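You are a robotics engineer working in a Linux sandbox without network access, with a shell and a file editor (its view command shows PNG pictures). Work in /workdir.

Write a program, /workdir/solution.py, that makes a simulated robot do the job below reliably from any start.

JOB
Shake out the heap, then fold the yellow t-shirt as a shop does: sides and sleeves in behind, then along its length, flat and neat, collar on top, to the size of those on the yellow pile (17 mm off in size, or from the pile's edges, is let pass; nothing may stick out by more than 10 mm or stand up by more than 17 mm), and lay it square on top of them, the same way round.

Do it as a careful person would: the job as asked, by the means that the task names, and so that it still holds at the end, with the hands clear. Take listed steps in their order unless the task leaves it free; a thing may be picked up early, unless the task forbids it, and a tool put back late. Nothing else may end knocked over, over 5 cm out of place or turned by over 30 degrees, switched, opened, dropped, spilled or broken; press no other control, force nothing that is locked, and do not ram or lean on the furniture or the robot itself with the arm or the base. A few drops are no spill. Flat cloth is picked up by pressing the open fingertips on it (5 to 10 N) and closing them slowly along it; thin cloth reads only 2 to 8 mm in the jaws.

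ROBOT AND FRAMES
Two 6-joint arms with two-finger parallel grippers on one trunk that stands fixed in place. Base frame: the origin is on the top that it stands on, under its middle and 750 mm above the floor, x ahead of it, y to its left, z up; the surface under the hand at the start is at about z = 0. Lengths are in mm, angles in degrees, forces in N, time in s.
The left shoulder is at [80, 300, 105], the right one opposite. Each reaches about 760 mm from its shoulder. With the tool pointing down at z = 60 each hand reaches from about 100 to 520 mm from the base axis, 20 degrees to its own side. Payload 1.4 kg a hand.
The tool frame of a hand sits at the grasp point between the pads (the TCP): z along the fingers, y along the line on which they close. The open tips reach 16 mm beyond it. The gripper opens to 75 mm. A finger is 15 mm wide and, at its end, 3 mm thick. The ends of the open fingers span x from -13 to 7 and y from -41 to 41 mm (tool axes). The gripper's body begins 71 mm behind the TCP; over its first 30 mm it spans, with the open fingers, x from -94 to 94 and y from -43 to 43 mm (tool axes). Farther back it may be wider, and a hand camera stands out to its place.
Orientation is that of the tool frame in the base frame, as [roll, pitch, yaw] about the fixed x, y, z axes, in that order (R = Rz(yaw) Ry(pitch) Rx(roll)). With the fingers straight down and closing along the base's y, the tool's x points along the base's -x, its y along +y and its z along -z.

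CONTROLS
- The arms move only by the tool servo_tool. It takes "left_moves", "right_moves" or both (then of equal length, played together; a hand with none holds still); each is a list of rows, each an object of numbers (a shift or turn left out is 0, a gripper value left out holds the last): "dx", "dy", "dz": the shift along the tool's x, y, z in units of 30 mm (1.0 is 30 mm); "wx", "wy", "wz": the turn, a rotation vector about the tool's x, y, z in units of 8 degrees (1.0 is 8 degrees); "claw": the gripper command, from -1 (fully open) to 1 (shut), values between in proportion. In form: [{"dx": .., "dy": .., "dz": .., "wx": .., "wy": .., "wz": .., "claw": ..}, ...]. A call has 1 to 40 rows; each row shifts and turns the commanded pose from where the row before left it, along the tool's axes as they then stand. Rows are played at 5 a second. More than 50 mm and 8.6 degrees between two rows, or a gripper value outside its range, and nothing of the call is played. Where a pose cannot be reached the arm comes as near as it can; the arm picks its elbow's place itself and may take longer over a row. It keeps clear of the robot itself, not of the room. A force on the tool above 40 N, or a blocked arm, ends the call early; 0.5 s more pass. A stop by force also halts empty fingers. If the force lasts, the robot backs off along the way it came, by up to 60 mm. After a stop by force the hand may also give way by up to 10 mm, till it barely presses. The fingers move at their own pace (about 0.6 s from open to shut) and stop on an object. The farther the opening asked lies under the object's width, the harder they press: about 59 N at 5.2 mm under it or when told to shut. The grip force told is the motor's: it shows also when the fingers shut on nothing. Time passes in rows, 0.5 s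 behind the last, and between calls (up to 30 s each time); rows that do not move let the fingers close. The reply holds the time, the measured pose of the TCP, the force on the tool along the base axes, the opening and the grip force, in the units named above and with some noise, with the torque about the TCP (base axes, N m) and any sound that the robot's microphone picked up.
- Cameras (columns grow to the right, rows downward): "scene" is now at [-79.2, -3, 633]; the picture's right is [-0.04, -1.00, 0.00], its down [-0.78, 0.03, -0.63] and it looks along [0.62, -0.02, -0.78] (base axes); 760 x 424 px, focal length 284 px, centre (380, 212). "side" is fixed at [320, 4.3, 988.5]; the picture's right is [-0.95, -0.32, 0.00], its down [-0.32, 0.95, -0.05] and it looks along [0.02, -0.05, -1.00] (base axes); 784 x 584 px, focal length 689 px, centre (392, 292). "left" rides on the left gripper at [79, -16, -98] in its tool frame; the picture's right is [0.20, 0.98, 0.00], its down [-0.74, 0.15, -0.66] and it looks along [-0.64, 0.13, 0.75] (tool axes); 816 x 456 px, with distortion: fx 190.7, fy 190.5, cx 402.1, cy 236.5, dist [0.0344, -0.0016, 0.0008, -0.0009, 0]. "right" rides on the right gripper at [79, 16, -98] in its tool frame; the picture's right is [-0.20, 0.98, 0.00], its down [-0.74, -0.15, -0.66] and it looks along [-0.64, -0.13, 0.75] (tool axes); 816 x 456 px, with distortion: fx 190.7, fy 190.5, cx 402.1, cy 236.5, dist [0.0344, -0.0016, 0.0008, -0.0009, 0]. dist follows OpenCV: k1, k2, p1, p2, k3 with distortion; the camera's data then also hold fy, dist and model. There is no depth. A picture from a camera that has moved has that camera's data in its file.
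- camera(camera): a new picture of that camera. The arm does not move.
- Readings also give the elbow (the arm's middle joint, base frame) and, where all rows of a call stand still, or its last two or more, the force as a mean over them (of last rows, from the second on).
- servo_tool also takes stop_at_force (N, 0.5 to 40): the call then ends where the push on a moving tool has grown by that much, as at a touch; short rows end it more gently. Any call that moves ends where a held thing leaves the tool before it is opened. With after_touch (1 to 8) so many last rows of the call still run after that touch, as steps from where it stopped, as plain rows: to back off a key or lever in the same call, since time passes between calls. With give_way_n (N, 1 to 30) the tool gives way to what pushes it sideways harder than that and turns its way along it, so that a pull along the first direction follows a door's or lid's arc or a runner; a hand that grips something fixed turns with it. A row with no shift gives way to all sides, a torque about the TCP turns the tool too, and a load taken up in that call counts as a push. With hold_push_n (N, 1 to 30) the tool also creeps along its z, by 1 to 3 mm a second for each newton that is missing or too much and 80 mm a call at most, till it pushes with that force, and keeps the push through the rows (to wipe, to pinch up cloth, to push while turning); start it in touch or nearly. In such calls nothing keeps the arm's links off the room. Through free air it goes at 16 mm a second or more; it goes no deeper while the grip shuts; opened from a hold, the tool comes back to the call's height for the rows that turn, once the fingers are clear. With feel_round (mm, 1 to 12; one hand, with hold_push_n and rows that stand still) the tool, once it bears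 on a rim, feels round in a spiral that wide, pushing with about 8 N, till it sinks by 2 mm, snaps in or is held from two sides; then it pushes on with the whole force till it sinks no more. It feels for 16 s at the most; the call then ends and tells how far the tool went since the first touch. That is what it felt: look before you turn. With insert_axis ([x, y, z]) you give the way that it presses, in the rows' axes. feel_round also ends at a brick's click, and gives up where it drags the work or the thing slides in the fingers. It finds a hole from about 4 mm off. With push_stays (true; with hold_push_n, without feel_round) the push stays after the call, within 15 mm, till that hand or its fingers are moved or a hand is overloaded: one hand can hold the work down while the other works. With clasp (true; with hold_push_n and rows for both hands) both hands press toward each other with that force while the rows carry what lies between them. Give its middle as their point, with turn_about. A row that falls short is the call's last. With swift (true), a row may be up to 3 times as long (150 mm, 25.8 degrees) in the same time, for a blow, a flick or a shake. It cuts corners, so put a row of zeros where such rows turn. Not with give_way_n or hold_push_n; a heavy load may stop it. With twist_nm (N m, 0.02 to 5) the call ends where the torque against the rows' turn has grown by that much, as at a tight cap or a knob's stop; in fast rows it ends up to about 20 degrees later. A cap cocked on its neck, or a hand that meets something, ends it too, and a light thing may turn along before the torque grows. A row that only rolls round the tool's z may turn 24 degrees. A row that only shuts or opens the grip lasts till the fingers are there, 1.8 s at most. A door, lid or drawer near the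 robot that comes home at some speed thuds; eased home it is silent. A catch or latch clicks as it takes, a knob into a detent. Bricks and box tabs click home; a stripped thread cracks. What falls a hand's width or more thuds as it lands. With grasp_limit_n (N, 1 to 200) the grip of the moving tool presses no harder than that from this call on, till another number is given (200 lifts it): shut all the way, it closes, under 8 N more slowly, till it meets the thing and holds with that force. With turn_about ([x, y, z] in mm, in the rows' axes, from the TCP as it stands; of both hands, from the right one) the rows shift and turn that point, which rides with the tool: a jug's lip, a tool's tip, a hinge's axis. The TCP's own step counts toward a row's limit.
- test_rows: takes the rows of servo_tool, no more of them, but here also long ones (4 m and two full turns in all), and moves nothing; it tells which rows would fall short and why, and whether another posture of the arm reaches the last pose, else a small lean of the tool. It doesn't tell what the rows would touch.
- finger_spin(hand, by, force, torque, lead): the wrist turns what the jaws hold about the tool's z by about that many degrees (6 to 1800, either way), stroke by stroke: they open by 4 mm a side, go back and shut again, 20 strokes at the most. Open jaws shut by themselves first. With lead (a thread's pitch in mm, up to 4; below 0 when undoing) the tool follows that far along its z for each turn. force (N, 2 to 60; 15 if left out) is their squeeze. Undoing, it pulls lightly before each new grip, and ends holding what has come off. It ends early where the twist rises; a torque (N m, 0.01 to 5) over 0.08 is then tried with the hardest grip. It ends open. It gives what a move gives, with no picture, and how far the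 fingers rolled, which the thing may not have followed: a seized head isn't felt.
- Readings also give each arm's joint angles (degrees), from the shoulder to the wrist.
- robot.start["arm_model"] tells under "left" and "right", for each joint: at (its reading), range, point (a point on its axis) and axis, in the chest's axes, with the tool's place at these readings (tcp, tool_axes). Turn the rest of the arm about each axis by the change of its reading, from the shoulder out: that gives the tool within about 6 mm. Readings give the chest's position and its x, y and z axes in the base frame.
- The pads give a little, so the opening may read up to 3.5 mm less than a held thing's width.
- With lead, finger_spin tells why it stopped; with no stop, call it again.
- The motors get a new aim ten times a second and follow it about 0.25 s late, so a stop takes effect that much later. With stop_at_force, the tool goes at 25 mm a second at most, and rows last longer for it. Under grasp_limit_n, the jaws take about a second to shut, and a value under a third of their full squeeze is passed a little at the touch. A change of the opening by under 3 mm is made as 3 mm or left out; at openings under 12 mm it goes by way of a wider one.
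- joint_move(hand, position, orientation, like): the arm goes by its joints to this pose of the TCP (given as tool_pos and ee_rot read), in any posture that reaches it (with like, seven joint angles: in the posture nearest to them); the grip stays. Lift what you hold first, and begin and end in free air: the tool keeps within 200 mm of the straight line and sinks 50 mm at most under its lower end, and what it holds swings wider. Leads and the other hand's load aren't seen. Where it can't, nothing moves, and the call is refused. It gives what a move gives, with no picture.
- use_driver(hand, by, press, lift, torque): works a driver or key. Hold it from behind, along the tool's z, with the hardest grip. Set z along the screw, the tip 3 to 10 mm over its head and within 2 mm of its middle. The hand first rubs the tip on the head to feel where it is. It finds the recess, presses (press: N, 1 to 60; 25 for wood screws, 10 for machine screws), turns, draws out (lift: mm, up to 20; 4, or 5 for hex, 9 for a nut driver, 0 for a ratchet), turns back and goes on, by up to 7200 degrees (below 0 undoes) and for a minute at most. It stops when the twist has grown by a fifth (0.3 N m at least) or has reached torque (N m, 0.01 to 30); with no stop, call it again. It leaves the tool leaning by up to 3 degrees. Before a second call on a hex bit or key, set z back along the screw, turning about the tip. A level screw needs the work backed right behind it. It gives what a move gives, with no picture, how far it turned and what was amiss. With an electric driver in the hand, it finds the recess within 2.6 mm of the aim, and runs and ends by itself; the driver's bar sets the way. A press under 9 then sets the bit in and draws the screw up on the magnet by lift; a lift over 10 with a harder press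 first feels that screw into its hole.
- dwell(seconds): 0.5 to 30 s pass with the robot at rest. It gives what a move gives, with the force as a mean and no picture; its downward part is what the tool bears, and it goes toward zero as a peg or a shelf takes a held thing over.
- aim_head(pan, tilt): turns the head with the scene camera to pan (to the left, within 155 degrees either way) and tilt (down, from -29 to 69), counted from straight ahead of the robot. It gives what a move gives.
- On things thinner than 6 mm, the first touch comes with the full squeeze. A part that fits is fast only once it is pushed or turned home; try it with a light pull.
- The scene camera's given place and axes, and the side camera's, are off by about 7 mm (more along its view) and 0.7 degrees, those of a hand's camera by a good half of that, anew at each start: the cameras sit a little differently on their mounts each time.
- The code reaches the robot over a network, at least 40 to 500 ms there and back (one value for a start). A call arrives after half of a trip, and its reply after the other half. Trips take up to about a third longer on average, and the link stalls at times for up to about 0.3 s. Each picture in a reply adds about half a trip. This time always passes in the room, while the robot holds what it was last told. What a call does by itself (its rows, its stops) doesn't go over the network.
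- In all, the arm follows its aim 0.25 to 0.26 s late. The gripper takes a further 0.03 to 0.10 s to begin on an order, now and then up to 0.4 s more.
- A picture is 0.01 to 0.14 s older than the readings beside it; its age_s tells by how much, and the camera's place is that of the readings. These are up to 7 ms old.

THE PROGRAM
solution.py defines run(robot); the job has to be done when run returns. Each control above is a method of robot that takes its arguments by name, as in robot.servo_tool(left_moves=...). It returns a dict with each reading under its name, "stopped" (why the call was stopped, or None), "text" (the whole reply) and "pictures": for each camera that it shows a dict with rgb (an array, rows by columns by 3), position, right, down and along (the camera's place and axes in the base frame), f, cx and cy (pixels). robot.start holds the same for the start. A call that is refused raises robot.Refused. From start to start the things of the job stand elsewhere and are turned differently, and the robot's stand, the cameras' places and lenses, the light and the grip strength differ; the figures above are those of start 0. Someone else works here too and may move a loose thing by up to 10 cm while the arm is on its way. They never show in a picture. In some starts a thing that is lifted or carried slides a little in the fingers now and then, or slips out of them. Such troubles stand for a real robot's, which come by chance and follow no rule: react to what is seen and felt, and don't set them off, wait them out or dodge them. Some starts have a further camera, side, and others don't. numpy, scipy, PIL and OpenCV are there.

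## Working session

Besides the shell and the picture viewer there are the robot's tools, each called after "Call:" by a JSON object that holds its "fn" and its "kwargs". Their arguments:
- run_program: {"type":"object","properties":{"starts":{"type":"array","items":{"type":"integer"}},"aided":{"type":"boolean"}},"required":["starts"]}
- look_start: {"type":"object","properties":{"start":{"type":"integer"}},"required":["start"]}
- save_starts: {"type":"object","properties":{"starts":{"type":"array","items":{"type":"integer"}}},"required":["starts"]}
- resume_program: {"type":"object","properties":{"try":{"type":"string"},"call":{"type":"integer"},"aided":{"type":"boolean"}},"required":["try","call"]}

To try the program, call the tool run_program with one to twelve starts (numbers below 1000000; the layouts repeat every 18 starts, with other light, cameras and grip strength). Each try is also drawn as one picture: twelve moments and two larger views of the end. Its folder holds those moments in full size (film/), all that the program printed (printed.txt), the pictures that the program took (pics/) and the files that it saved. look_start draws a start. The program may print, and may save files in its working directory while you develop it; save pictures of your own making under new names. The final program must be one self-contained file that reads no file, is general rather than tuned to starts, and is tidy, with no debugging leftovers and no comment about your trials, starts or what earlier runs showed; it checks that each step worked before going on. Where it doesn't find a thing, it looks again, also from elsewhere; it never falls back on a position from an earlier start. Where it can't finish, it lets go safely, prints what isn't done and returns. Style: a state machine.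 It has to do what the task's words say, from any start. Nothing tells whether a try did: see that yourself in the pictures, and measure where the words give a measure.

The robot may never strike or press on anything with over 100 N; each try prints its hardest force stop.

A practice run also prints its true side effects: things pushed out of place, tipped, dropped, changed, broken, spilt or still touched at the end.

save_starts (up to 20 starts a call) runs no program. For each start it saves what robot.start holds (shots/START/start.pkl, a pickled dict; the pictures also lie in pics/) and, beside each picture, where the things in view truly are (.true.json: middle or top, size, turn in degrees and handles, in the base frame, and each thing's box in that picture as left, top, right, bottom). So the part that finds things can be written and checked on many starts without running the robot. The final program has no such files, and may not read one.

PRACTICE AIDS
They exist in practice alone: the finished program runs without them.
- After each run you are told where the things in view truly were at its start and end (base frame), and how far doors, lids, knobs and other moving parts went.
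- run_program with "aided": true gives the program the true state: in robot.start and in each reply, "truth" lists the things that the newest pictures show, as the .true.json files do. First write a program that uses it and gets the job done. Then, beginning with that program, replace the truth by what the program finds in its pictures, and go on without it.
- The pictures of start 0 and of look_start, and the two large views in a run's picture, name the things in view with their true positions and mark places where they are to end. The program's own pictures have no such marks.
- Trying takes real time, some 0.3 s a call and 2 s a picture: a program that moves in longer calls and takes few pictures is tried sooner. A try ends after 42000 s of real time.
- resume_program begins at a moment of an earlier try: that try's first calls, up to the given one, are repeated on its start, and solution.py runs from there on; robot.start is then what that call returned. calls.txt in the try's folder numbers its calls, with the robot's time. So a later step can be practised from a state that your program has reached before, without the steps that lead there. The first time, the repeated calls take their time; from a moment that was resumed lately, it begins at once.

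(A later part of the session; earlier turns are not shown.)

```bash
cd /workdir && cat src/c_vision.py
```

```text
# ------------------------------------------------------------------ seeing

PILE_TOP, RIM_TOP, TRAY_MARGIN = 46.0, 22.0, 25.0


class Frame:
    """A place on the table with a heading: u runs along the heading, v to its left."""

    def __init__(self, origin, heading=0.0):
        self.origin, self.heading = np.array(origin[:2], float), float(heading)

    def place(self, uv):
        return self.origin + np.asarray(uv, float) @ turn2(self.heading).T

    def local(self, xy):
        return (np.asarray(xy, float)[..., :2] - self.origin) @ turn2(self.heading)

    def point(self, u, v, z):
        return at(self.place([u, v]), z)

    def moved(self, u, v, turn=0.0):
        return Frame(self.place([u, v]), self.heading + turn)

    def box(self, half_length, half_width):
        return self.place(np.array([[1, 1], [1, -1], [-1, -1], [-1, 1]]) * [half_length, half_width])


def raster(first, second, step):
    return np.stack(np.meshgrid(np.arange(*first, step), np.arange(*second, step), indexing="ij"), -1)


def raised(xy, z):
    return np.concatenate([xy, np.broadcast_to(z, xy.shape[:-1])[..., None]], -1)


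def pieces(mask, least=1):
    """The connected pieces of a mask, the largest first."""
    labels, _ = ndimage.label(mask)
    sizes = np.bincount(labels.ravel())[1:]
    return [labels == k + 1 for k in np.argsort(-sizes)[:8] if sizes[k] >= least]


class View:
    """A picture, sorted by colour into yellow cloth (with its print), wood and dark things."""

    def __init__(self, picture):
        self.picture = picture
        self.position = np.array(picture["position"], float)
        self.axes = np.array([picture["right"], picture["down"], picture["along"]], float)
        rgb = cv2.GaussianBlur(picture["rgb"][..., :3].astype(np.float32), (0, 0), 0.7) + 6
        warmth, redness = np.log(rgb[..., 0] / rgb[..., 2]), np.log(rgb[..., 0] / rgb[..., 1])
        self.light = rgb.mean(-1)
        vivid = warmth[warmth > 0.85]
        level = np.clip(np.median(vivid) - 0.33, 0.6, 0.9) if vivid.size > 300 else 0.72
        yellow = ndimage.binary_opening((warmth > level) & (redness < 0.6 * warmth), np.ones((2, 2)))
        self.wood = (warmth > level - 0.55) & (warmth < level - 0.1) & (redness < 0.3 * warmth + 0.04)
        if yellow.any():
            sheen = (warmth > level - 0.24) & (redness > np.median(redness[yellow]) - 0.09) & (redness < 0.6 * warmth)
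            yellow = ndimage.binary_dilation(yellow, iterations=4, mask=sheen)
        self.dark = (warmth < level - 0.45) & (self.light < 0.8 * np.median(self.light[self.wood | yellow]))
        self.ink = ((warmth < level - 1.15) | (redness > np.maximum(0.6, 0.75 * warmth))) & (self.light > 20)
        holes, _ = ndimage.label(ndimage.binary_fill_holes(yellow) & ~yellow)
        self.print = np.isin(holes, np.setdiff1d(holes[self.ink], 0))
        self.cloth = yellow | self.print

    def pixels(self, points):
        p = self.picture
        x, y, z = np.moveaxis((points - self.position) @ self.axes.T, -1, 0)
        x, y = x / np.maximum(z, 1e-3), y / np.maximum(z, 1e-3)
        k1, k2, p1, p2, k3 = p["dist"] if p.get("dist") is not None else np.zeros(5)
        r2 = np.minimum(x * x + y * y, 9.0)
        scale = 1 + r2 * (k1 + r2 * (k2 + r2 * k3))
        u = p["cx"] + p["f"] * (x * scale + 2 * p1 * x * y + p2 * (r2 + 2 * x * x))
        v = p["cy"] + (p.get("fy") or p["f"]) * (y * scale + p1 * (r2 + 2 * y * y) + 2 * p2 * x * y)
        return np.where((z > 1)[..., None], np.clip(np.stack([u, v], -1) - 0.5, -9e3, 9e3), -9e3).astype(np.float32)

    def sample(self, image, points):
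        pixels = self.pixels(points).reshape(len(points), -1, 2)
        return cv2.remap(image.astype(np.float32), pixels, None, cv2.INTER_LINEAR).reshape(points.shape[:-1])

    def shows(self, mask, points):
        return self.sample(mask, points) > 0.5

    def covers(self, points):
        return self.shows(np.ones_like(self.light), points)

    def ignore(self, points):
        """Takes no cloth from the part of the picture that these points span."""
        if ((points - self.position) @ self.axes[2]).min() > 20:
            spanned = np.zeros(self.light.shape, np.uint8)
            cv2.fillConvexPoly(spanned, cv2.convexHull(np.round(self.pixels(points)).astype(np.int32)), 1)
            self.cloth, self.print = self.cloth & (spanned == 0), self.print & (spanned == 0)


class Shape:
    """A silhouette as a mask on a raster, with ways to measure its outline."""

    def __init__(self, mask, grid, marked=None):
        self.mask, self.grid = mask, grid
        self.step = grid[1, 0, 0] - grid[0, 0, 0]
        self.points = grid[mask]
        self.area = len(self.points) * self.step ** 2
        self.marks = grid[mask & marked] if marked is not None else grid[:0, 0]
        self.print_area = len(self.marks) * self.step ** 2

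    def extent(self, axis):
        return self.points[:, axis].min(), self.points[:, axis].max()

    def tip(self, way, depth=4.0):
        """The point that lies farthest in a direction."""
        along = self.points @ unit(way)
        outer = self.points[along > along.max() - depth]
        middle = outer[np.argmin(np.linalg.norm(outer - np.median(outer, 0), axis=1))]
        return middle + (along.max() - middle @ unit(way)) * unit(way)

    def core(self):
        """The middle of the part that lies deepest inside."""
        depth = ndimage.distance_transform_edt(np.pad(self.mask, 1))[1:-1, 1:-1]
        return self.grid[pieces(depth > 0.6 * depth.max())[0]].mean(0)

    def inward(self, point, reach=45.0):
        """The direction from a point of the outline into the cloth near it."""
        return unit(self.points[np.linalg.norm(self.points - point, axis=1) < reach].mean(0) - point)

    def border(self, axis, sign, low, high):
        """The outermost points along an axis, for the stretch of the other axis from low to high."""
        mask, grid = (self.mask, self.grid) if axis == 1 else (self.mask.T, self.grid.swapaxes(0, 1))
        mask, grid = (mask[:, ::-1], grid[:, ::-1]) if sign > 0 else (mask, grid)
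        lines = np.flatnonzero(mask.any(1) & (grid[:, 0, 1 - axis] >= low) & (grid[:, 0, 1 - axis] <= high))
        if len(lines) < 3:
            raise Trouble("an edge is not where it was expected")
        return grid[lines, mask[lines].argmax(1)] + sign * self.step / 2 * np.eye(2)[axis]

    def edge(self, axis, sign, low, high):
        """A straight edge: its place at the middle of the stretch, and its slope."""
        points = self.border(axis, sign, low, high)
        along, across = points[:, 1 - axis] - (low + high) / 2, points[:, axis]
        half = len(points) // 2
        slope = np.median((across[-half:] - across[:half]) / (along[-half:] - along[:half]))
        return float(np.median(across - slope * along)), float(slope)


class Drape(Shape):
    """The silhouette of cloth that hangs from a height, as v and z, and the straight line that its lower edge follows."""

    def __init__(self, mask, grid, marked, top):
        super().__init__(mask, grid, marked)
        self.top = top

        def band(tilt, low, high):
            v, z = ((self.points - [0, top]) @ turn2(tilt)).T
            bottom = np.percentile(z, 0.3)
            return v[(z >= bottom + low) & (z < bottom + high)], -bottom

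        self.tilt = max(np.arange(-40.0, 41.0, 2.0), key=lambda tilt: len(band(tilt, 0, 32)[0]))
        edge, self.depth = band(self.tilt, 0, 32)
        self.breadth = 6.0 * len(np.unique(np.round(edge / 6)))
        self.middle = (edge.min() + edge.max()) / 2
        self.overhang = np.ptp(band(self.tilt, 0, 110)[0]) - self.breadth

    def depths(self):
        """How far down the cloth reaches, at some places near its middle."""
        return np.array([self.top - self.points[abs(self.points[:, 0] - v) < 8, 1].min(initial=self.top)
                         for v in np.arange(-100, 101, 40)])

    def print_depth(self):
        """How far down the print hangs, or None where it does not show."""
        return self.top - self.marks[:, 1].mean() if self.print_area > 2000 else None


def lying(view, frame, u_range, v_range, heights=(4.0,), step=2.0):
    """The largest piece of cloth in a part of a frame; of a thick thing, what shows at all the heights."""
    grid = raster(u_range, v_range, step)
    mask = np.all([view.shows(view.cloth, raised(frame.place(grid), z)) for z in heights], 0)
    found = pieces(mask, 3000 / step ** 2)
    if not found:
        raise Trouble("no cloth is seen on the table")
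    return Shape(found[0], grid, view.shows(view.print, raised(frame.place(grid), max(heights))))


def hanging(view, frame, v_range, top):
    """The cloth that hangs in the upright plane u = 0 of a frame, as v and height."""
    grid = raster(v_range, (-40.0, top), 3.0)
    points = raised(frame.place(grid[..., :1] * [0, 1]), grid[..., 1])
    found = [piece for piece in pieces(view.shows(view.cloth, points), 400) if grid[piece][:, 1].max() > top - 90]
    if not found:
        raise Trouble("no cloth hangs from the hand")
    return Drape(found[0], grid, view.shows(view.print, points), top)


def table_edges(views):
    """The four edges of the table top, each as its outward normal and its distance from the origin."""
    grid = raster((-900.0, 900.0), (-900.0, 900.0), 6.0)
    radius, floor = np.linalg.norm(grid, axis=-1), raised(grid, 0.0)
    seen = np.any([view.covers(floor) for view in views], 0) & (radius < 900)
    wood = ndimage.binary_opening(np.any([view.shows(view.wood, floor) for view in views], 0) & seen, np.ones((5, 5)))
    top = np.any([piece & (radius[piece].min() < 480) for piece in pieces(wood, 300)] + [radius < 20], 0)
    rim = top & ~ndimage.binary_erosion(top) & ndimage.binary_erosion(seen, iterations=3)
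    if rim.sum() < 100:
        raise Trouble("the table top is not seen")

    def edge_along(heading):
        inner, outer = np.percentile(grid[top][::5] @ direction(heading), [93, 100])
        counts, bins = np.histogram(grid[rim] @ direction(heading), np.arange(inner, outer + 16, 4))
        counts = np.convolve(counts, [1, 1, 1], "same")
        return counts.max(), bins[counts.argmax()] + 5 if counts.max() > 25 else outer

    heading = max(np.arange(-60.0, 30.0), key=lambda angle: sum(edge_along(angle + 90 * k)[0] ** 2 for k in range(4)))
    return [(direction(heading + 90 * k), float(edge_along(heading + 90 * k)[1])) for k in range(4)]


class Folded:
    """A folded shirt: its frame (at its middle, heading from the collar to the fold), length and width."""

    def __init__(self, view, frame, heights):
        for _ in range(3):
            shape = lying(view, frame, (-170, 170), (-150, 150), heights, 1.5)
            (near, far), (right, left) = shape.extent(0), shape.extent(1)
            middle = (left + right) / 2
            sides = [shape.edge(1, sign, 0.7 * near + 0.3 * far, 0.1 * near + 0.9 * far) for sign in (1, -1)]
            fold = shape.edge(0, 1, middle - 0.33 * (left - right), middle + 0.33 * (left - right))
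            self.length, self.width = fold[0] - near, sides[0][0] - sides[1][0]
            turn = np.degrees(np.arctan((sides[0][1] + sides[1][1]) / 2))
            frame = frame.moved((fold[0] + near) / 2, (sides[0][0] + sides[1][0]) / 2, turn)
        self.frame, self.shape = frame, shape


class Spread:
    """A shirt that lies with its hem toward the robot: its frame (at the hem's middle), length and half width."""

    def __init__(self, view, frame, height=4.0):
        for _ in range(3):
            shape = lying(view, frame, (-70, 520), (-290, 290), (height,))
            hem = shape.edge(0, -1, -55, 55)[0]
            (left, left_slope), (right, right_slope) = (shape.edge(1, sign, hem + 40, hem + 220) for sign in (1, -1))
            self.length, self.half = shape.extent(0)[1] - hem, (left - right) / 2
            turn = np.degrees(np.arctan((left_slope + right_slope) / 2))
            frame = frame.moved(hem + 130, (left + right) / 2, turn).moved(-130, 0)
        self.frame, self.shape = frame, lying(view, frame, (-70, 520), (-290, 290), (height,))


def pile_guess(view):
    """The rough frame of the yellow pile: the piece of cloth with a print on it and a dark tray round it."""
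    grid = raster((0.0, 760.0), (-760.0, 760.0), 4.0)
    cloth = view.shows(view.cloth, raised(grid, PILE_TOP - 4)) & view.shows(view.cloth, raised(grid, RIM_TOP))
    dark, marked = view.shows(view.dark, raised(grid, RIM_TOP)), view.shows(view.print, raised(grid, PILE_TOP))
    for piece in pieces(cloth, 25000 / 16):
        away = ndimage.distance_transform_edt(~piece) * 4
        if dark[(away > 6) & (away < 18)].mean() > 0.3 and (piece & marked).sum() > 80:
            middle, _, angle = cv2.minAreaRect(grid[piece].astype(np.float32))
            fold_way = bearing(grid[piece & marked].mean(0) - middle)
            return Frame(middle, fold_way + wrap(4 * (angle - fold_way)) / 4)
    return None
```

```bash
cd /workdir && cat src/d_skills.py
```

```text
# ------------------------------------------------------------------ skills

TOUCH, RIM_LEAN = 21.0, 16.0
CAMERA = np.array([79.0, -16.0, -98.0])


class Spot:
    """A place to pinch, as the head's camera sees it, with the hand's attitude and opening."""

    def __init__(self, xy, att, gap):
        self.xy, self.att, self.gap = np.asarray(xy, float), att, gap


def facing(frame, hand, twist, forward, inward=0.0):
    """A hand's attitude in a frame: turned toward the other hand, its fingertips swung forward and inward."""
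    return np.append(turn2(frame.heading) @ [forward, -SIDE[hand] * inward], frame.heading - SIDE[hand] * twist)


def pitched(frame, hand, inward, pitch):
    """The attitude of a hand that holds an edge which runs across a frame: leaned inward, then pitched about that edge."""
    att = facing(frame, hand, 90, 0, inward)
    return attitude_of(rotation(-pitch * at(direction(frame.heading + 90), 0.0)) @ tool_frame(att[:2], att[2]))


class Skills:
    """Looking, pinching, shaking, laying down and sliding the tray."""

    def __init__(self, robot):
        self.robot, self.arms = robot, Arms(robot)
        self.head = None
        self.work = Frame((0, 0))
        self.edges = []
        self.pile = self.pile_size = self.home = None
        self.offset = {hand: np.zeros(2) for hand in HANDS}

    # Looking

    def picture(self, camera):
        return View(self.robot.camera(camera=camera)["pictures"][camera])

    def look(self, pan, tilt):
        if self.head != (round(pan), tilt):
            self.head = (round(pan), tilt)
            self.arms.reading = self.robot.aim_head(pan=self.head[0], tilt=tilt)
        return self.picture("scene")

    def look_at_shirt(self, tilt=57, aside=0):
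        view = self.look(bearing(self.work.place([400, 0])) + aside, tilt)
        corners = self.pile.box(*self.pile_size / 2 + 12)
        view.ignore(np.concatenate([raised(corners, 0.0), raised(corners, PILE_TOP)]))
        return view

    def look_at_hanging(self, hands):
        middle = np.mean([self.arms.tcp(hand) for hand in hands], 0)
        return hanging(self.look_at_shirt(45), Frame(middle, self.work.heading), (-240.0, 240.0), middle[2])

    def room_on_table(self, xy):
        return min(offset - np.max(np.asarray(xy) @ normal) for normal, offset in self.edges)

    def behind_fingers(self, hand, view, points):
        frame, tcp = self.arms.frame(hand), self.arms.tcp(hand)
        eye, rays = (view.position - tcp) @ frame, (points - view.position) @ frame
        crossing = eye + rays * ((7.0 - eye[0]) / np.minimum(rays[..., 0], -1e-3))[..., None]
        out, back = abs(crossing[..., 1]) - self.arms.opening(hand) / 2, TIP - crossing[..., 2]
        return (back > -7) & (out < 9 + 0.8 * back) & ((out > -7 - 0.1 * back) | (back > 50))

    def match(self, hand, scene, xy, heights):
        """Matches the cloth round a place in the hand's picture to the head's, and keeps the offset between them."""
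        view, step, reach = self.picture(hand), 1.5, 22
        wide = raster(*[(-(40 + reach) * step, (40.5 + reach) * step)] * 2, step)
        near, shifts = wide[reach:-reach, reach:-reach], wide[40:-40, 40:-40]
        weight, seen, expected = np.exp(-(near ** 2).sum(-1) / (2 * 33.0 ** 2)), 1.0, 1.0
        for z in heights:
            points = raised(xy + self.offset[hand] + near, z)
            weight *= view.covers(points) & ~self.behind_fingers(hand, view, points)
            seen = np.minimum(seen, 2 * view.sample(view.cloth, points) - 1)
            expected = np.minimum(expected, 2 * scene.sample(scene.cloth, raised(xy + wide, z)) - 1)
        seen = seen * weight / max(weight.sum(), 1.0)
        score = cv2.matchTemplate(expected.astype(np.float32), seen.astype(np.float32), cv2.TM_CCORR)
        best = np.unravel_index(np.argmax(score - 0.05 * (shifts ** 2).sum(-1) / 20.0 ** 2), score.shape)
        if score[best] < 0.6 or abs(shifts[best]).max() > (reach - 1) * step:
            raise Trouble("the cloth is no longer where it was seen")
        self.offset[hand] = self.offset[hand] - shifts[best]

    # Handling cloth

    def rest(self, hands=HANDS, high=False):
        x, z = (270.0, 400.0) if high else (330.0, 230.0)
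        return Leg({hand: self.arms.goal(hand, np.array([x, SIDE[hand] * 320, z])) for hand in hands}, free=True)

    def shifted(self, hands, by, gap=None):
        return {hand: Goal(by=by, gap=gap) for hand in hands}

    def abreast(self, u, half, z, v=0.0, turn=0.0, rise=0.0):
        """A leg for both hands to the two sides of a place, turned about it or with the left one raised."""
        frame = self.work.moved(u, v, turn)
        return Leg({hand: self.arms.goal(hand, frame.point(0, SIDE[hand] * half, z + SIDE[hand] * rise)) for hand in HANDS})

    def along_hem(self, u, half, z, lean, twist=90.0, **pace):
        """A leg for hands that hold the hem flat between their pads."""
        return Leg({hand: Goal(self.work.point(u, SIDE[hand] * half, z), facing(self.work, hand, twist, lean))
                    for hand in HANDS}, **pace)

    def over(self, spots, z, gap=None, **pace):
        return Leg({hand: Goal(at(spot.xy + self.offset[hand], z), spot.att, spot.gap if gap is None else gap, True)
                    for hand, spot in spots.items()}, **pace)

    def sight(self, spots, scene, hover, heights):
        """Brings the hands over their spots and has their cameras check them."""
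        self.arms.move([Leg({hand: Goal(at(spot.xy + self.offset[hand], hover + 45), spot.att, spot.gap)
                             for hand, spot in spots.items()}, free=True), self.over(spots, hover)])
        for hand, spot in spots.items():
            self.match(hand, scene, spot.xy, heights)

    def pinch(self, spots, scene, hover=48.0, heights=(4.0,)):
        """Presses the open fingertips down, undoes the slide that the soft arm makes in doing so, and shuts them."""
        arms = self.arms
        self.sight(spots, scene, hover, heights)
        give = {hand: np.linalg.norm(spot.xy - shoulder(hand)[:2]) / 20 - 2 for hand, spot in spots.items()}
        arms.move([self.over(spots, hover - 14, pace=22),
                   Leg({hand: Goal(at(spot.xy + self.offset[hand], TOUCH - give[hand]), firm=True)
                        for hand, spot in spots.items()}, pace=8)])
        arms.move([Leg({hand: Goal(by=(arms.pos[hand] - arms.tcp(hand)) * [1, 1, -1] - give[hand] * UP, firm=True)
                        for hand in spots}, pace=8),
                   Leg({hand: Goal(gap=0.0, firm=True) for hand in spots}, rows=2)])
        self.check_grip(spots)

    def take(self, find_spots, **options):
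        """Looks, pinches the spots that find_spots gives for the picture, and tries anew if that fails."""
        self.offset = {hand: np.clip(offset, -18, 18) for hand, offset in self.offset.items()}
        for tries_left in (2, 1, 0):
            scene = self.look_at_shirt()
            spots = find_spots(scene)
            try:
                self.pinch(spots, scene, **options)
                return spots
            except Trouble as trouble:
                log('=   retry', trouble)
                self.offset.update({hand: np.zeros(2) for hand in spots})
                self.arms.move(self.release(spots) + [self.rest(spots)])
                if not tries_left:
                    raise

    def spots(self, frame, wishes, gap, play=45.0):
        """The spots for hands that are to pinch at (u, v, heading) of a frame."""
        places = {hand: frame.place(wish[:2]) for hand, wish in wishes.items()}
        atts = self.arms.stance({hand: (places[hand] + self.offset[hand], frame.heading + wish[2])
                                 for hand, wish in wishes.items()}, play)
        return {hand: Spot(places[hand], atts[hand], gap) for hand in wishes}

    def tip_spot(self, hand, shape, way):
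        """The spot at which the fingers straddle the tip of the cloth that points farthest in a direction."""
        tip = shape.tip(way)
        inward = shape.inward(tip)
        straight = bearing(radial(hand, self.work.place(tip))) - self.work.heading
        heading = straight + np.clip(wrap(2 * (bearing(inward) - straight)) / 2, -45, 45)
        return self.spots(self.work, {hand: (*(tip + 18 * inward), heading)}, 42.0)

    def arcs(self, ends, bow):
        """The legs that turn pinched edges over, each on a bow from where it lies to its end, a place and attitude."""
        def on_bow(hand, angle):
            start, (end, att), share = at(self.arms.pos[hand], TIP), ends[hand], (1 - np.cos(angle)) / 2
            height = bow * np.linalg.norm(end[:2] - start[:2]) / 2
            return Goal(start + (end - start) * share + height * np.sin(angle) * UP,
                        self.arms.att[hand] + (att - self.arms.att[hand]) * share)

        return [Leg({hand: on_bow(hand, angle) for hand in ends}, pace=34) for angle in np.radians([25, 55, 90, 125, 155, 180])]

    def check_grip(self, hands):
        if min(self.arms.opening(hand) for hand in hands) < 0.7:
            raise Trouble("the fingers hold nothing")

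    def release(self, hands, gap=30.0, rise=65.0, away=(0.0, 0.0)):
        return [Leg({hand: Goal(gap=gap) for hand in hands}), Leg({hand: Goal(by=at(away, rise)) for hand in hands})]

    def smooth_off(self, heading):
        """The legs that let go of an edge which stands in the jaws, and stroke it over in a direction."""
        way = direction(heading)
        return [Leg(self.shifted(HANDS, at(9 * way, 0.0), 22.0), rows=2), Leg(self.shifted(HANDS, at(22 * way, 14.0)), pace=18),
                Leg(self.shifted(HANDS, 55 * UP))]

    def shake(self, hands, stroke=100.0, times=2):
        arms = self.arms
        tops = {hand: arms.pos[hand].copy() for hand in hands}
        arms.play({hand: [arms.row_to(hand, tops[hand] - drop * UP, arms.att[hand], 0.0)
                          for drop in (stroke, 0.0) * times] for hand in hands}, swift=True)
        self.check_grip(hands)

    def tauten(self, limit, step=20.0):
        """Parts the hands till the cloth between them pulls; returns half of its span."""
        def half(place):
            return (self.work.local(place("left"))[1] - self.work.local(place("right"))[1]) / 2

        def part(by):
            way = at(direction(self.work.heading + 90), 0.0)
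            self.arms.move([Leg({hand: Goal(self.arms.pos[hand] + SIDE[hand] * by * way) for hand in HANDS})])

        while half(self.arms.pos.get) - half(self.arms.tcp) < 7 and half(self.arms.pos.get) < limit:
            part(step)
        strain = half(self.arms.pos.get) - half(self.arms.tcp)
        if strain > 13:
            part(7 - strain)
        self.check_grip(HANDS)
        return half(self.arms.tcp)

    def holding_hands(self):
        return [hand for hand in HANDS if self.arms.gap[hand] == 0 and self.arms.opening(hand) > 0.7]

    def let_go(self):
        """Lowers what is held to the middle of the table, opens the hands and withdraws them."""
        arms = self.arms
        aloft = [hand for hand in self.holding_hands() if arms.pos[hand][2] > 110]
        idle = [hand for hand in HANDS if hand not in aloft]

        def lowered():
            shift = self.work.place([340, 0]) - np.mean([arms.pos[hand][:2] for hand in aloft], 0)
            return [Leg({hand: arms.goal(hand, at(arms.pos[hand][:2] + shift, 140)) for hand in aloft})]

        steps = [lambda: self.release(idle)] * bool(idle) + [lambda hand=hand: [self.rest([hand])] for hand in idle]
        steps += [lowered, lambda: self.release(aloft, 45)[:1], lambda: [self.rest(aloft)]] * bool(aloft)
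        for legs in steps:
            try:
                arms.move(legs(), grasp_limit_n=200)
            except (Trouble, self.robot.Refused):
                continue

    # The tray

    def find_pile(self):
        """Finds the bare pile: where it was last, or else anywhere on the table."""
        self.arms.move([self.rest(high=True)])
        pans = [] if self.pile is None else [bearing(self.pile.origin + [80, 0])]
        for pan in pans + [-35, 0, 35, -70, 70]:
            view = self.look(pan, 54)
            guess = pile_guess(view)
            if guess is not None and view.covers(raised(guess.box(150, 125), RIM_TOP)).all():
                found = Folded(view, guess, (PILE_TOP - 6, RIM_TOP))
                self.pile = found.frame
                return view, found
        raise Trouble("the yellow pile is not seen")

    def camera_goal(self, hand, eye, att):
        """The goal that puts a hand's camera at a place."""
        return Goal(eye - tool_frame(att[:2], att[2]) @ (CAMERA * [1, SIDE[hand], 1]), att, 20.0)

    def inspect(self):
        """Looks at the pile from straight above with the right hand, and along its top with the left."""
        above = self.camera_goal("right", at(self.pile.origin, 390), facing(self.pile, "right", -90, 30, 13))
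        self.arms.move([Leg({"right": above})])
        from_above = self.picture("right")
        way = radial("left", self.pile.origin)
        level = self.camera_goal("left", at(self.pile.origin - 260 * way, 86), attitude(bearing(way), 70))
        self.arms.move([self.rest(["right"], high=True), Leg({"left": Goal(level.pos + 90 * UP, level.att, 20.0)}), Leg({"left": level})])
        from_level = self.picture("left")
        self.arms.move([Leg(self.shifted(["left"], 90 * UP)), self.rest(["left"], high=True)])
        return from_above, from_level

    def rim_goal(self, pile, z, out=0.0, gap=None):
        place = pile.point(0, -self.pile_size[1] / 2 - TRAY_MARGIN - out, z)
        att = self.arms.leaned_clear("right", at(place, max(z, 70)), facing(pile, "right", 0, 0, RIM_LEAN), direction(pile.heading))
        return {"right": Goal(place, att, gap, z < 70)}

    def slide_tray(self, target):
        """Takes the tray by the middle of its right rim and slides it till the pile is at the target."""
        arms, pile = self.arms, Frame(self.pile.origin + self.offset["right"], self.pile.heading)
        arms.move([Leg(self.rim_goal(pile, 150, 10, 22.0)), Leg(self.rim_goal(pile, 66, 6))])
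        view = self.picture("right")
        rim = pile.moved(0, -self.pile_size[1] / 2 - TRAY_MARGIN)
        grid = raster((-90.0, 0.0), (-45.0, 45.0), 1.0)
        tray = pieces(view.shows(view.dark, raised(rim.place(grid), RIM_TOP)), 300)
        across = np.percentile(Shape(tray[0], grid).border(1, -1, -90, 0)[:, 1], 70) if tray else -np.inf
        if across < -40:
            raise Trouble("the tray's rim is not where it was seen")
        pile = pile.moved(0, across + 2)
        target = Frame(target.origin + pile.origin - self.pile.origin, target.heading)
        for aside in (0.0, -6.0, 6.0):
            arms.move([Leg(self.rim_goal(pile, 50, 6 + aside)), Leg(self.rim_goal(pile, 25, 6 + aside), pace=9)])
            if arms.tcp("right")[2] < 33:
                pile, target = pile.moved(0, -aside), target.moved(0, -aside)
                break
            arms.move([Leg(self.shifted(["right"], 28 * UP))])
        else:
            raise Trouble("the fingers do not get down round the tray's rim")
        arms.move([Leg(self.rim_goal(pile, 25, 0, 0.0), rows=2)], grasp_limit_n=25)
        self.check_grip(["right"])
        self.home = self.home or self.pile
        arms.move([Leg(self.rim_goal(target, 26), pace=18)])
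        lag = (arms.pos["right"] - arms.tcp("right"))[:2]
        arms.move([Leg(self.rim_goal(Frame(target.origin + lag, target.heading), 26), pace=12)])
        arms.move([Leg(self.rim_goal(target, 26, 2, 16.0)), Leg(self.rim_goal(target, 60, 10), pace=20),
                   Leg(self.rim_goal(target, 150, 20))], grasp_limit_n=200)
        self.pile = Frame(target.origin - pile.origin + self.pile.origin, target.heading)
```

```bash
cd /workdir && cat src/e_job.py
```

```text
# ------------------------------------------------------------------ the job

PARKED, BESIDE = (310.0, -395.0), (372.0, -215.0)
ROUNDED_EDGES = (8.0, 6.0)
HOLD_LEAN, TENSION = 21.0, 7.0
MOST_REGRIPS, TIME_LIMIT = 14, 1500.0


class Spoilt(Trouble):
    """The shirt does not lie as a state needs it; it has to be shaken out anew."""


class Job(Skills):
    """The state machine. A state looks, checks what it finds, acts, and returns the next state."""

    def __init__(self, robot):
        super().__init__(robot)
        self.holder, self.holds_end, self.turned, self.regrips = "left", False, False, 0
        self.half_span, self.drape, self.spreads = 0.0, None, 0
        self.hem = self.shirt = None
        self.sides_open = []
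        self.far_offset, self.pile_offset = dict(self.offset), dict(self.offset)

    def survey(self):
        self.edges = table_edges([self.look(pan, 52) for pan in (45, 0, -45)])
        self.arms.walls = [edge for edge in self.edges if abs(wrap(bearing(edge[0]) - 150)) < 90]
        return self.park_tray

    def park_tray(self):
        """Slides the tray out of the room that the spread shirt needs."""
        found = self.find_pile()[1]
        self.pile_size = np.array([found.length, found.width]) + ROUNDED_EDGES
        if self.work.local(self.pile.box(*self.pile_size / 2 + TRAY_MARGIN))[:, 1].max() < -250:
            return self.grab_heap
        self.slide_tray(self.work.moved(*PARKED))
        return self.park_tray

    # Shaking out

    def find_heap(self):
        for aside in (15, -25, 55):
            try:
                return lying(self.look_at_shirt(54, aside), Frame((0, 0)), (80, 640), (-480, 640), (55.0,), 4.0).core()
            except Trouble:
                continue
        raise Trouble("the heap is not seen")

    def grab_heap(self):
        arms = self.arms
        arms.move([self.rest(high=True)])
        place = self.find_heap()
        hand = "left" if place[1] > -130 else "right"
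        arms.move([Leg({hand: arms.goal(hand, at(place, 230.0))}), Leg({hand: Goal(gap=OPEN_GAP)})])
        place = place + lying(self.picture(hand), Frame(place), (-190, 190), (-190, 190), (55.0,), 4.0).core()
        for z in (76.0, 40.0, 4.0):
            arms.move([Leg({hand: Goal(gap=OPEN_GAP)}), Leg({hand: arms.goal(hand, at(place, z + 70))}),
                       Leg({hand: arms.goal(hand, at(place, z))}, pace=30), Leg({hand: Goal(gap=0.0)}, rows=2)])
            if arms.opening(hand) > 0.7:
                self.holder, self.holds_end, self.regrips = hand, False, 0
                return self.hang
        raise Trouble("the fingers got no hold of the heap")

    def dangling(self, hands, u, v, z):
        """A leg for the holder, at v on its own side, and for the other hand next to it."""
        places = {hand: (v, z) if hand == self.holder else (v - 130, max(z - 80, 50)) for hand in hands}
        return Leg({hand: self.arms.goal(hand, self.work.point(u, SIDE[self.holder] * v, z))
                    for hand, (v, z) in places.items()})

    def take_lowest(self, hands, keep):
        """Trails the lowest tip of the hanging shirt on the table, and has the hand that is not the holder take it."""
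        side, taker = SIDE[self.holder], OTHER[self.holder]
        length = np.clip(self.arms.tcp(self.holder)[2] - self.look_at_hanging(hands).extent(1)[0], 200, 525)
        keep = keep and length > (390 if len(hands) == 1 else 225)
        start = np.array([250.0, -80.0 if len(hands) == 1 else -10.0])
        legs = [self.dangling(hands, *start + share * ([425, 210] - start), max(length + z, 60))
                for share, z in ((0.0, 25), (0.62, -65), (1.0, -200))]
        letting_go = [hand for hand in hands if hand == taker or not keep]
        if not keep:
            legs.append(self.dangling(hands, 410, 200, 70))
        if letting_go:
            legs += self.release(letting_go, 45) + [self.rest(letting_go)]
        self.arms.move(legs)
        self.take(lambda scene: self.tip_spot(taker, lying(scene, self.work, (120, 480), (-220, 220)), (-1, -0.7 * side)))
        self.holder, self.holds_end = taker, True
        return self.stretch if keep else self.hang

    def hang(self):
        """Hangs the shirt from one hand and shakes it. What hangs lowest is a corner of the hem or a cuff."""
        hands, other = [self.holder], OTHER[self.holder]
        self.count_regrip()
        self.arms.move([Leg(self.shifted(hands, 60 * UP)),
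                        Leg({**self.dangling(hands, 330, 40, 220).goals, **self.rest([other]).goals}),
                        self.dangling(hands, 330, 20, 550)])
        self.shake(hands)
        return self.take_lowest(hands, self.holds_end)

    def stretch(self):
        """Pulls the shirt taut between the hands and shakes it."""
        lift = Leg({hand: Goal(by=np.array([0, SIDE[hand] * 25 * (self.arms.pos[OTHER[hand]][2] > 40), 70]))
                    for hand in HANDS if self.arms.pos[hand][2] < 40})
        self.arms.move([lift, self.abreast(380, 130, 240), self.abreast(400, 130, 490)])
        self.half_span = self.tauten(255)
        self.shake(HANDS)
        self.drape = self.look_at_hanging(HANDS)
        return self.choose_regrip

    def count_regrip(self):
        self.regrips += 1
        if self.regrips > MOST_REGRIPS:
            raise Spoilt("the shirt does not come open")

    def choose_regrip(self):
        """Where a whole edge hangs below, both hands take its corners; else one hand takes the lowest tip."""
        drape = self.drape
        self.count_regrip()
        self.turned, self.spreads = False, 0
        if drape.depth > 175 + 3.5 * abs(drape.tilt) and 225 < drape.breadth < 335 and drape.overhang < 45:
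            return self.lay_lower_edge
        apex = drape.tip((0, -1), 10.0)[0]
        if drape.depth < 300 and abs(apex) > 40:
            self.holder = "right" if apex > 0 else "left"
        return self.untwist if drape.depth < 130 and self.half_span < 190 else self.trade

    def untwist(self):
        """One hand lets go of a shirt that is wound round itself."""
        self.arms.move([Leg({OTHER[self.holder]: Goal(gap=45.0)}, rows=3)])
        return self.hang

    def trade(self):
        """The holder keeps its grip, and the other hand gives up its own for the lowest tip."""
        self.arms.move([self.dangling(HANDS, 350, 65, 520)])
        self.shake(HANDS)
        return self.take_lowest(HANDS, True)

    def lay_lower_edge(self):
        """Levels the lower edge of the hanging shirt, and lays it on the table toward the robot."""
        half, rise = (self.half_span - 14) * direction(-np.clip(self.drape.tilt, -30, 30))
        self.arms.move([self.abreast(255, half, 460, rise=rise), Leg({}, rows=3)])
        drape = self.look_at_hanging(HANDS)
        v, z = turn2(drape.tilt) @ [drape.middle, -drape.depth]
        v, depth = np.clip(-v, -50, 50), np.clip(-z, 200, 430)
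        self.arms.move([self.abreast(u, half, depth + z, v, rise=rise) for u, z in ((262, 42), (365, -20), (435, -115))]
                       + [self.abreast(400, min(half, 165), 50, v)] + self.release(HANDS, 40, 80) + [self.rest()])
        self.hem = self.work.moved(295, 0)
        return self.take_hem

    def turn_over(self):
        """Sets the hem down turned by a right angle, so that each hand can take the other's corner."""
        way_down = ((380, 20, 450, -45), (365, 50, 380, -80), (345, 25, 220, -88), (315, -55, 40, -98))
        self.arms.move([self.abreast(u, self.half_span, z, v, turn) for u, v, z, turn in way_down]
                       + self.release(HANDS, 40, 80) + [self.rest()])
        self.hem, self.turned = self.work.moved(313, -62, 80), True
        return self.take_hem

    def hem_corners(self, scene):
        """The spots on the near edge of the cloth, just inside its corners, at which the fingers close across it."""
        shape = lying(scene, self.hem, (-130, 130), (-250, 250))
        left, right = (shape.tip((-1.7, side)) for side in (1, -1))
        turn = bearing(left - right) - 90
        if np.linalg.norm(left - right) < 200 or abs(turn) > 40:
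            raise Spoilt("the hem does not lie open")
        frame = self.hem.moved(*(left + right) / 2, turn)
        shape = lying(scene, frame, (-90, 90), (-260, 260))
        wishes = {}
        for hand in HANDS:
            side = SIDE[hand]
            v = shape.edge(1, side, 10, 36)[0]
            u = shape.edge(0, -1, *sorted([v - 30 * side, v - 6 * side]))[0]
            wishes[hand] = (u + 5, v - 13 * side, -90 * side)
        self.half_span = (wishes["left"][1] - wishes["right"][1]) / 2
        return self.spots(frame, wishes, 34.0)

    def take_hem(self):
        """Shakes the shirt by the corners of its near edge, and tells whether that is the hem, with the print to the robot."""
        self.take(self.hem_corners)
        log('=   hem half', I(self.half_span))
        if not 118 < self.half_span < 165:
            return self.stretch
        half = self.half_span = max(self.half_span + 4, 140)
        self.arms.move([Leg(self.shifted(HANDS, 70 * UP)), self.along_hem(380, half - 8, 240, 45),
                        self.along_hem(420, half, 490, 82)])
        self.shake(HANDS)
        self.drape = self.look_at_hanging(HANDS)
        depths, print_depth = self.drape.depths(), self.drape.print_depth()
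        if max(depths) < 320 or min(depths) < 230 or (print_depth is not None and print_depth < 180):
            return self.choose_regrip
        return self.turn_over if print_depth is None and not self.turned else self.spread

    def spread(self):
        """Draws the shirt out over the table's edge, so that it lies face down with its hem toward the robot."""
        half = self.half_span
        dip = [self.along_hem(u, half, z, lean) for u, z, lean in ((330, 450, 80), (450, 330, 70), (575, 215, 55))]
        self.arms.move(dip + [self.along_hem(590, half, 460, 80), self.along_hem(590, half, 440, 78, rows=3),
                              self.along_hem(255, half, 118, 20, 62), self.along_hem(138, half - 2, 24, 20, 48, pace=30)]
                       + self.release(HANDS, 24, 70) + [self.rest()])
        self.hem, self.spreads = self.work.moved(132, 0), self.spreads + 1
        return self.check_spread

    def check_spread(self):
        """The shirt has to lie face down, open and square to the robot, with both sleeves out."""
        shirt = Spread(self.look_at_shirt(), self.hem)
        reach = min(SIDE[hand] * shirt.shape.tip((0, SIDE[hand]))[1] for hand in HANDS) - shirt.half
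        log('=   spread', I([shirt.length, shirt.half, *[SIDE[hand] * shirt.shape.tip((0, SIDE[hand]))[1] for hand in HANDS], shirt.frame.heading]), I(shirt.frame.origin))
        self.turned = shirt.shape.print_area < 1500
        if self.turned and shirt.half > 142 and reach > 12 and abs(wrap(shirt.frame.heading - self.work.heading)) < 7:
            self.shirt, self.sides_open = shirt.frame, list(HANDS)
            return self.fold_side
        if self.spreads > 2:
            raise Spoilt("the shirt does not lie flat")
        return self.take_hem

    # Folding

    def fold_side(self):
        """Turns one side in, by its cuff and its corner of the hem together."""
        own = self.sides_open[0]
        side, gap = SIDE[own], 30.0
        outward = side * direction(self.shirt.heading + 90)

        def cuff_and_corner(scene):
            shape = lying(scene, self.shirt, (-40, 500), (-290, 290))
            border = shape.border(1, side, 220, 440)
            outer = border[side * border[:, 1] > (side * border[:, 1]).max() - 32]
            u, v = outer[len(outer) // 2]
            near = max(30.0, 150 - self.work.local(self.shirt.place([0, 150 * side]))[0])
            corner = shape.edge(1, side, near - 12, near + 18)[0]
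            wishes = {own: (u, v - 8 * side, 0.0), OTHER[own]: (near, corner - 6 * side, 0.0)}
            return self.spots(self.shirt, wishes, gap, 20.0)

        ends = {}
        for hand, spot in self.take(cuff_and_corner).items():
            u, v = self.shirt.local(spot.xy)
            along, slack = (u, 15.0) if hand == own else (u - 6, 2.0)
            place = self.shirt.place([along, side * (self.pile_size[1] + slack) - v]) + self.offset[hand]
            ends[hand] = at(place, 28.0), spot.att + at(18 * outward, 0.0)
        self.far_offset[own] = self.offset[own]
        self.arms.move(self.arcs(ends, 0.92))
        self.check_grip(HANDS)
        self.arms.move(self.smooth_off(bearing(-outward)) + [self.rest()])
        self.sides_open.pop(0)
        return self.fold_side if self.sides_open else self.fold_length

    def hem_ends(self, scene):
        """The spots on the hem of the strip, just inside its sides."""
        strip = Spread(scene, self.shirt, 8.0)
        log('=   strip', I([strip.length, strip.half, strip.frame.heading]), I(strip.frame.origin), [I([strip.shape.edge(1, side, u, u + 50)[0] for side in (1, -1)]) for u in (10, 110, 210, 320)])
        if abs(2 * strip.half - self.pile_size[1]) > 30:
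            raise Spoilt("the sides are not folded in as they should be")
        self.shirt, wishes = strip.frame, {}
        for hand in HANDS:
            side = SIDE[hand]
            v = side * max(side * strip.shape.edge(1, side, 14, 50)[0] - 19, 62)
            wishes[hand] = (strip.shape.edge(0, -1, *sorted([v - 22 * side, v]))[0] + 7, v, -92 * side)
        return self.spots(strip.frame, wishes, 34.0, 18.0)

    def shoulder_corner(self, hand, frame):
        """Where the side edge and the shoulder end of the strip lie, as a hand that is over them sees it."""
        side = SIDE[hand]
        shape = lying(self.picture(hand), frame, (220, 440), sorted([10 * side, 160 * side]), (7.0,))
        v = shape.edge(1, side, 275, 315)[0]
        return np.array([shape.edge(0, 1, *sorted([v - 45 * side, v - 15 * side]))[0], v])

    def fold_length(self):
        """Takes the hem, with the sides that are turned in on it, and lays it on the shoulders."""
        spots = self.take(self.hem_ends, heights=(4.0, 10.0))
        frame = self.shirt
        across = {hand: frame.local(spot.xy)[1] for hand, spot in spots.items()}

        def carried(u, z, forward):
            return Leg({hand: Goal(at(frame.place([u, across[hand]]) + self.offset[hand], z),
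                                   facing(frame, hand, 96, forward, 27)) for hand in HANDS}, pace=35)

        legs = [carried(22, 60, 6), carried(45, 150, 22), carried(56, 237, 40)]
        self.offset = dict(self.far_offset)
        self.arms.move(legs + [carried(140, 185, 20), carried(230, 125, 5), carried(262, 80, -5)])
        self.check_grip(HANDS)
        self.side()
        corners = {hand: self.shoulder_corner(hand, Frame(frame.origin + self.offset[hand], frame.heading)) for hand in HANDS}
        log('=   corners', I(corners['left']), I(corners['right']), 'across', I(list(across.values())))
        for hand, (u, v) in corners.items():
            across[hand] += np.clip(v - SIDE[hand] * 19 - across[hand], -15, 15)
        end = np.clip(np.mean([u for u, v in corners.values()]) - 28, 285, 370)
        self.arms.move([carried(end - 14, 70, -3), carried(end, 48, 0)] + self.smooth_off(frame.heading) + [self.rest()])
        self.shirt = frame.moved(end - 55, 0, 180)
        return self.check_folded

    def check_folded(self):
        bundle = Folded(self.look_at_shirt(), self.shirt, (4.0, 16.0))
        log('=   bundle', I([bundle.length, bundle.width, bundle.frame.heading]), I(bundle.frame.origin), 'pile', I(self.pile_size))
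        self.shirt = bundle.frame
        return self.fetch_tray

    # Stacking

    def fetch_tray(self):
        """Slides the tray next to the folded shirt, where both hands reach the pile."""
        self.find_pile()
        edge = self.work.local(self.shirt.box(*self.pile_size / 2))[:, 1].min()
        target = self.work.moved(BESIDE[0], min(BESIDE[1], edge - 12 - TRAY_MARGIN - self.pile_size[1] / 2))
        if np.linalg.norm(self.pile.origin - target.origin) < 20 and abs(wrap(self.pile.heading - target.heading)) < 8:
            return self.sight_pile
        self.slide_tray(target)
        return self.fetch_tray

    def sight_pile(self):
        """Has each hand's camera find the bare pile, from where that hand will let go of the shirt."""
        scene, pile = self.find_pile()
        spots = {hand: Spot(pile.frame.place([25 - pile.length / 2, SIDE[hand] * (pile.width / 2 - 10)]),
                            pitched(pile.frame, hand, HOLD_LEAN, 25), 40.0) for hand in HANDS}
        self.sight(spots, scene, PILE_TOP + 50, (24.0, PILE_TOP - 8))
        self.pile_offset = dict(self.offset)
        self.arms.move([Leg(self.shifted(HANDS, 70 * UP)), self.rest()])
        return self.stack

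    def open_end(self, scene):
        """The spots at which the fingers close on the shoulders' corners and on the hem that lies on them."""
        self.shirt = Folded(scene, self.shirt, (4.0, 16.0)).frame
        frame, spots = self.shirt.moved(0, 0, 180), {}
        shape = lying(scene, frame, (-170, 170), (-150, 150), (4.0, 10.0))
        for hand in HANDS:
            v = shape.edge(1, SIDE[hand], 45, 85)[0] - 13 * SIDE[hand]
            u = shape.edge(0, 1, v - 9, v + 9)[0] - 12
            spots[hand] = Spot(frame.place([u, v]), pitched(frame, hand, HOLD_LEAN, -8), 40.0)
            log('=   open end', I([u, v]))
        return spots

    def stack(self):
        """Lifts the shirt by its open end, sets its fold on the pile's, and lays it over, face up."""
        arms = self.arms
        self.take(self.open_end, hover=58.0, heights=(6.0, 12.0))
        self.side()
        frame, half = self.shirt.moved(0, 0, 180), self.pile_size[0] / 2
        across = {hand: frame.local(arms.tcp(hand)[:2] - self.offset[hand])[1] + TENSION * SIDE[hand] for hand in HANDS}
        log('=   across', I(list(across.values())))

        def holding(frame, offsets, u, z, pitch, pace=35):
            return Leg({hand: Goal(at(frame.place([u, across[hand]]) + offsets[hand], z),
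                                   pitched(frame, hand, HOLD_LEAN, pitch)) for hand in HANDS}, pace=pace)

        arms.move([holding(frame, self.offset, *step) for step in ((85, 55, 0, 25), (45, 160, 20), (50, 285, 50))]
                  + [holding(self.pile, self.pile_offset, half - 8, 285, 58, 30)])
        self.check_grip(HANDS)
        self.peek()
        way_down = ((half - 8, 240, 52, 22), (half - 60, 190, 48), (-40, 112, 45), (32 - half, 78, 45, 18))
        arms.move([holding(self.pile, self.pile_offset, *step) for step in way_down])
        self.check_grip(HANDS)
        self.peek()
        back = at(-direction(self.pile.heading), 0.0)
        arms.move([Leg(self.shifted(HANDS, 4 * back, 18.0), rows=2), Leg(self.shifted(HANDS, 36 * back + 6 * UP), pace=14),
                   Leg(self.shifted(HANDS, 70 * UP)), self.rest(high=True)])
        return self.check_stack

    def check_stack(self):
        self.look(bearing(self.pile.origin + [80, 0]), 54)
        self.inspect()
        return self.return_tray

    def return_tray(self):
        if self.home is not None:
            self.slide_tray(self.home)
        self.arms.move([self.rest(high=True)])
        return None

    # Running

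    def recover(self, state, trouble, failures):
        print(f"{state.__name__}: {trouble}")
        in_the_air = state in (self.hang, self.stretch, self.trade, self.lay_lower_edge, self.turn_over, self.take_hem,
                               self.spread)
        holding = self.holding_hands()
        if in_the_air and len(holding) == 1 and not isinstance(trouble, Spoilt):
            self.holder = holding[0]
            return self.hang
        self.let_go()
        if isinstance(trouble, Spoilt) or in_the_air or failures % 3 == 0:
            return self.park_tray
        return state

    def run(self):
        state, failures = self.survey, {}
        while state is not None and self.arms.reading["t"] < TIME_LIMIT:
            try:
                state = self.step(state)
            except (Trouble, self.robot.Refused) as trouble:
                failures[state] = failures.get(state, 0) + 1
                state = self.recover(state, trouble, failures[state])

    def step(self, state):
        return state()
```

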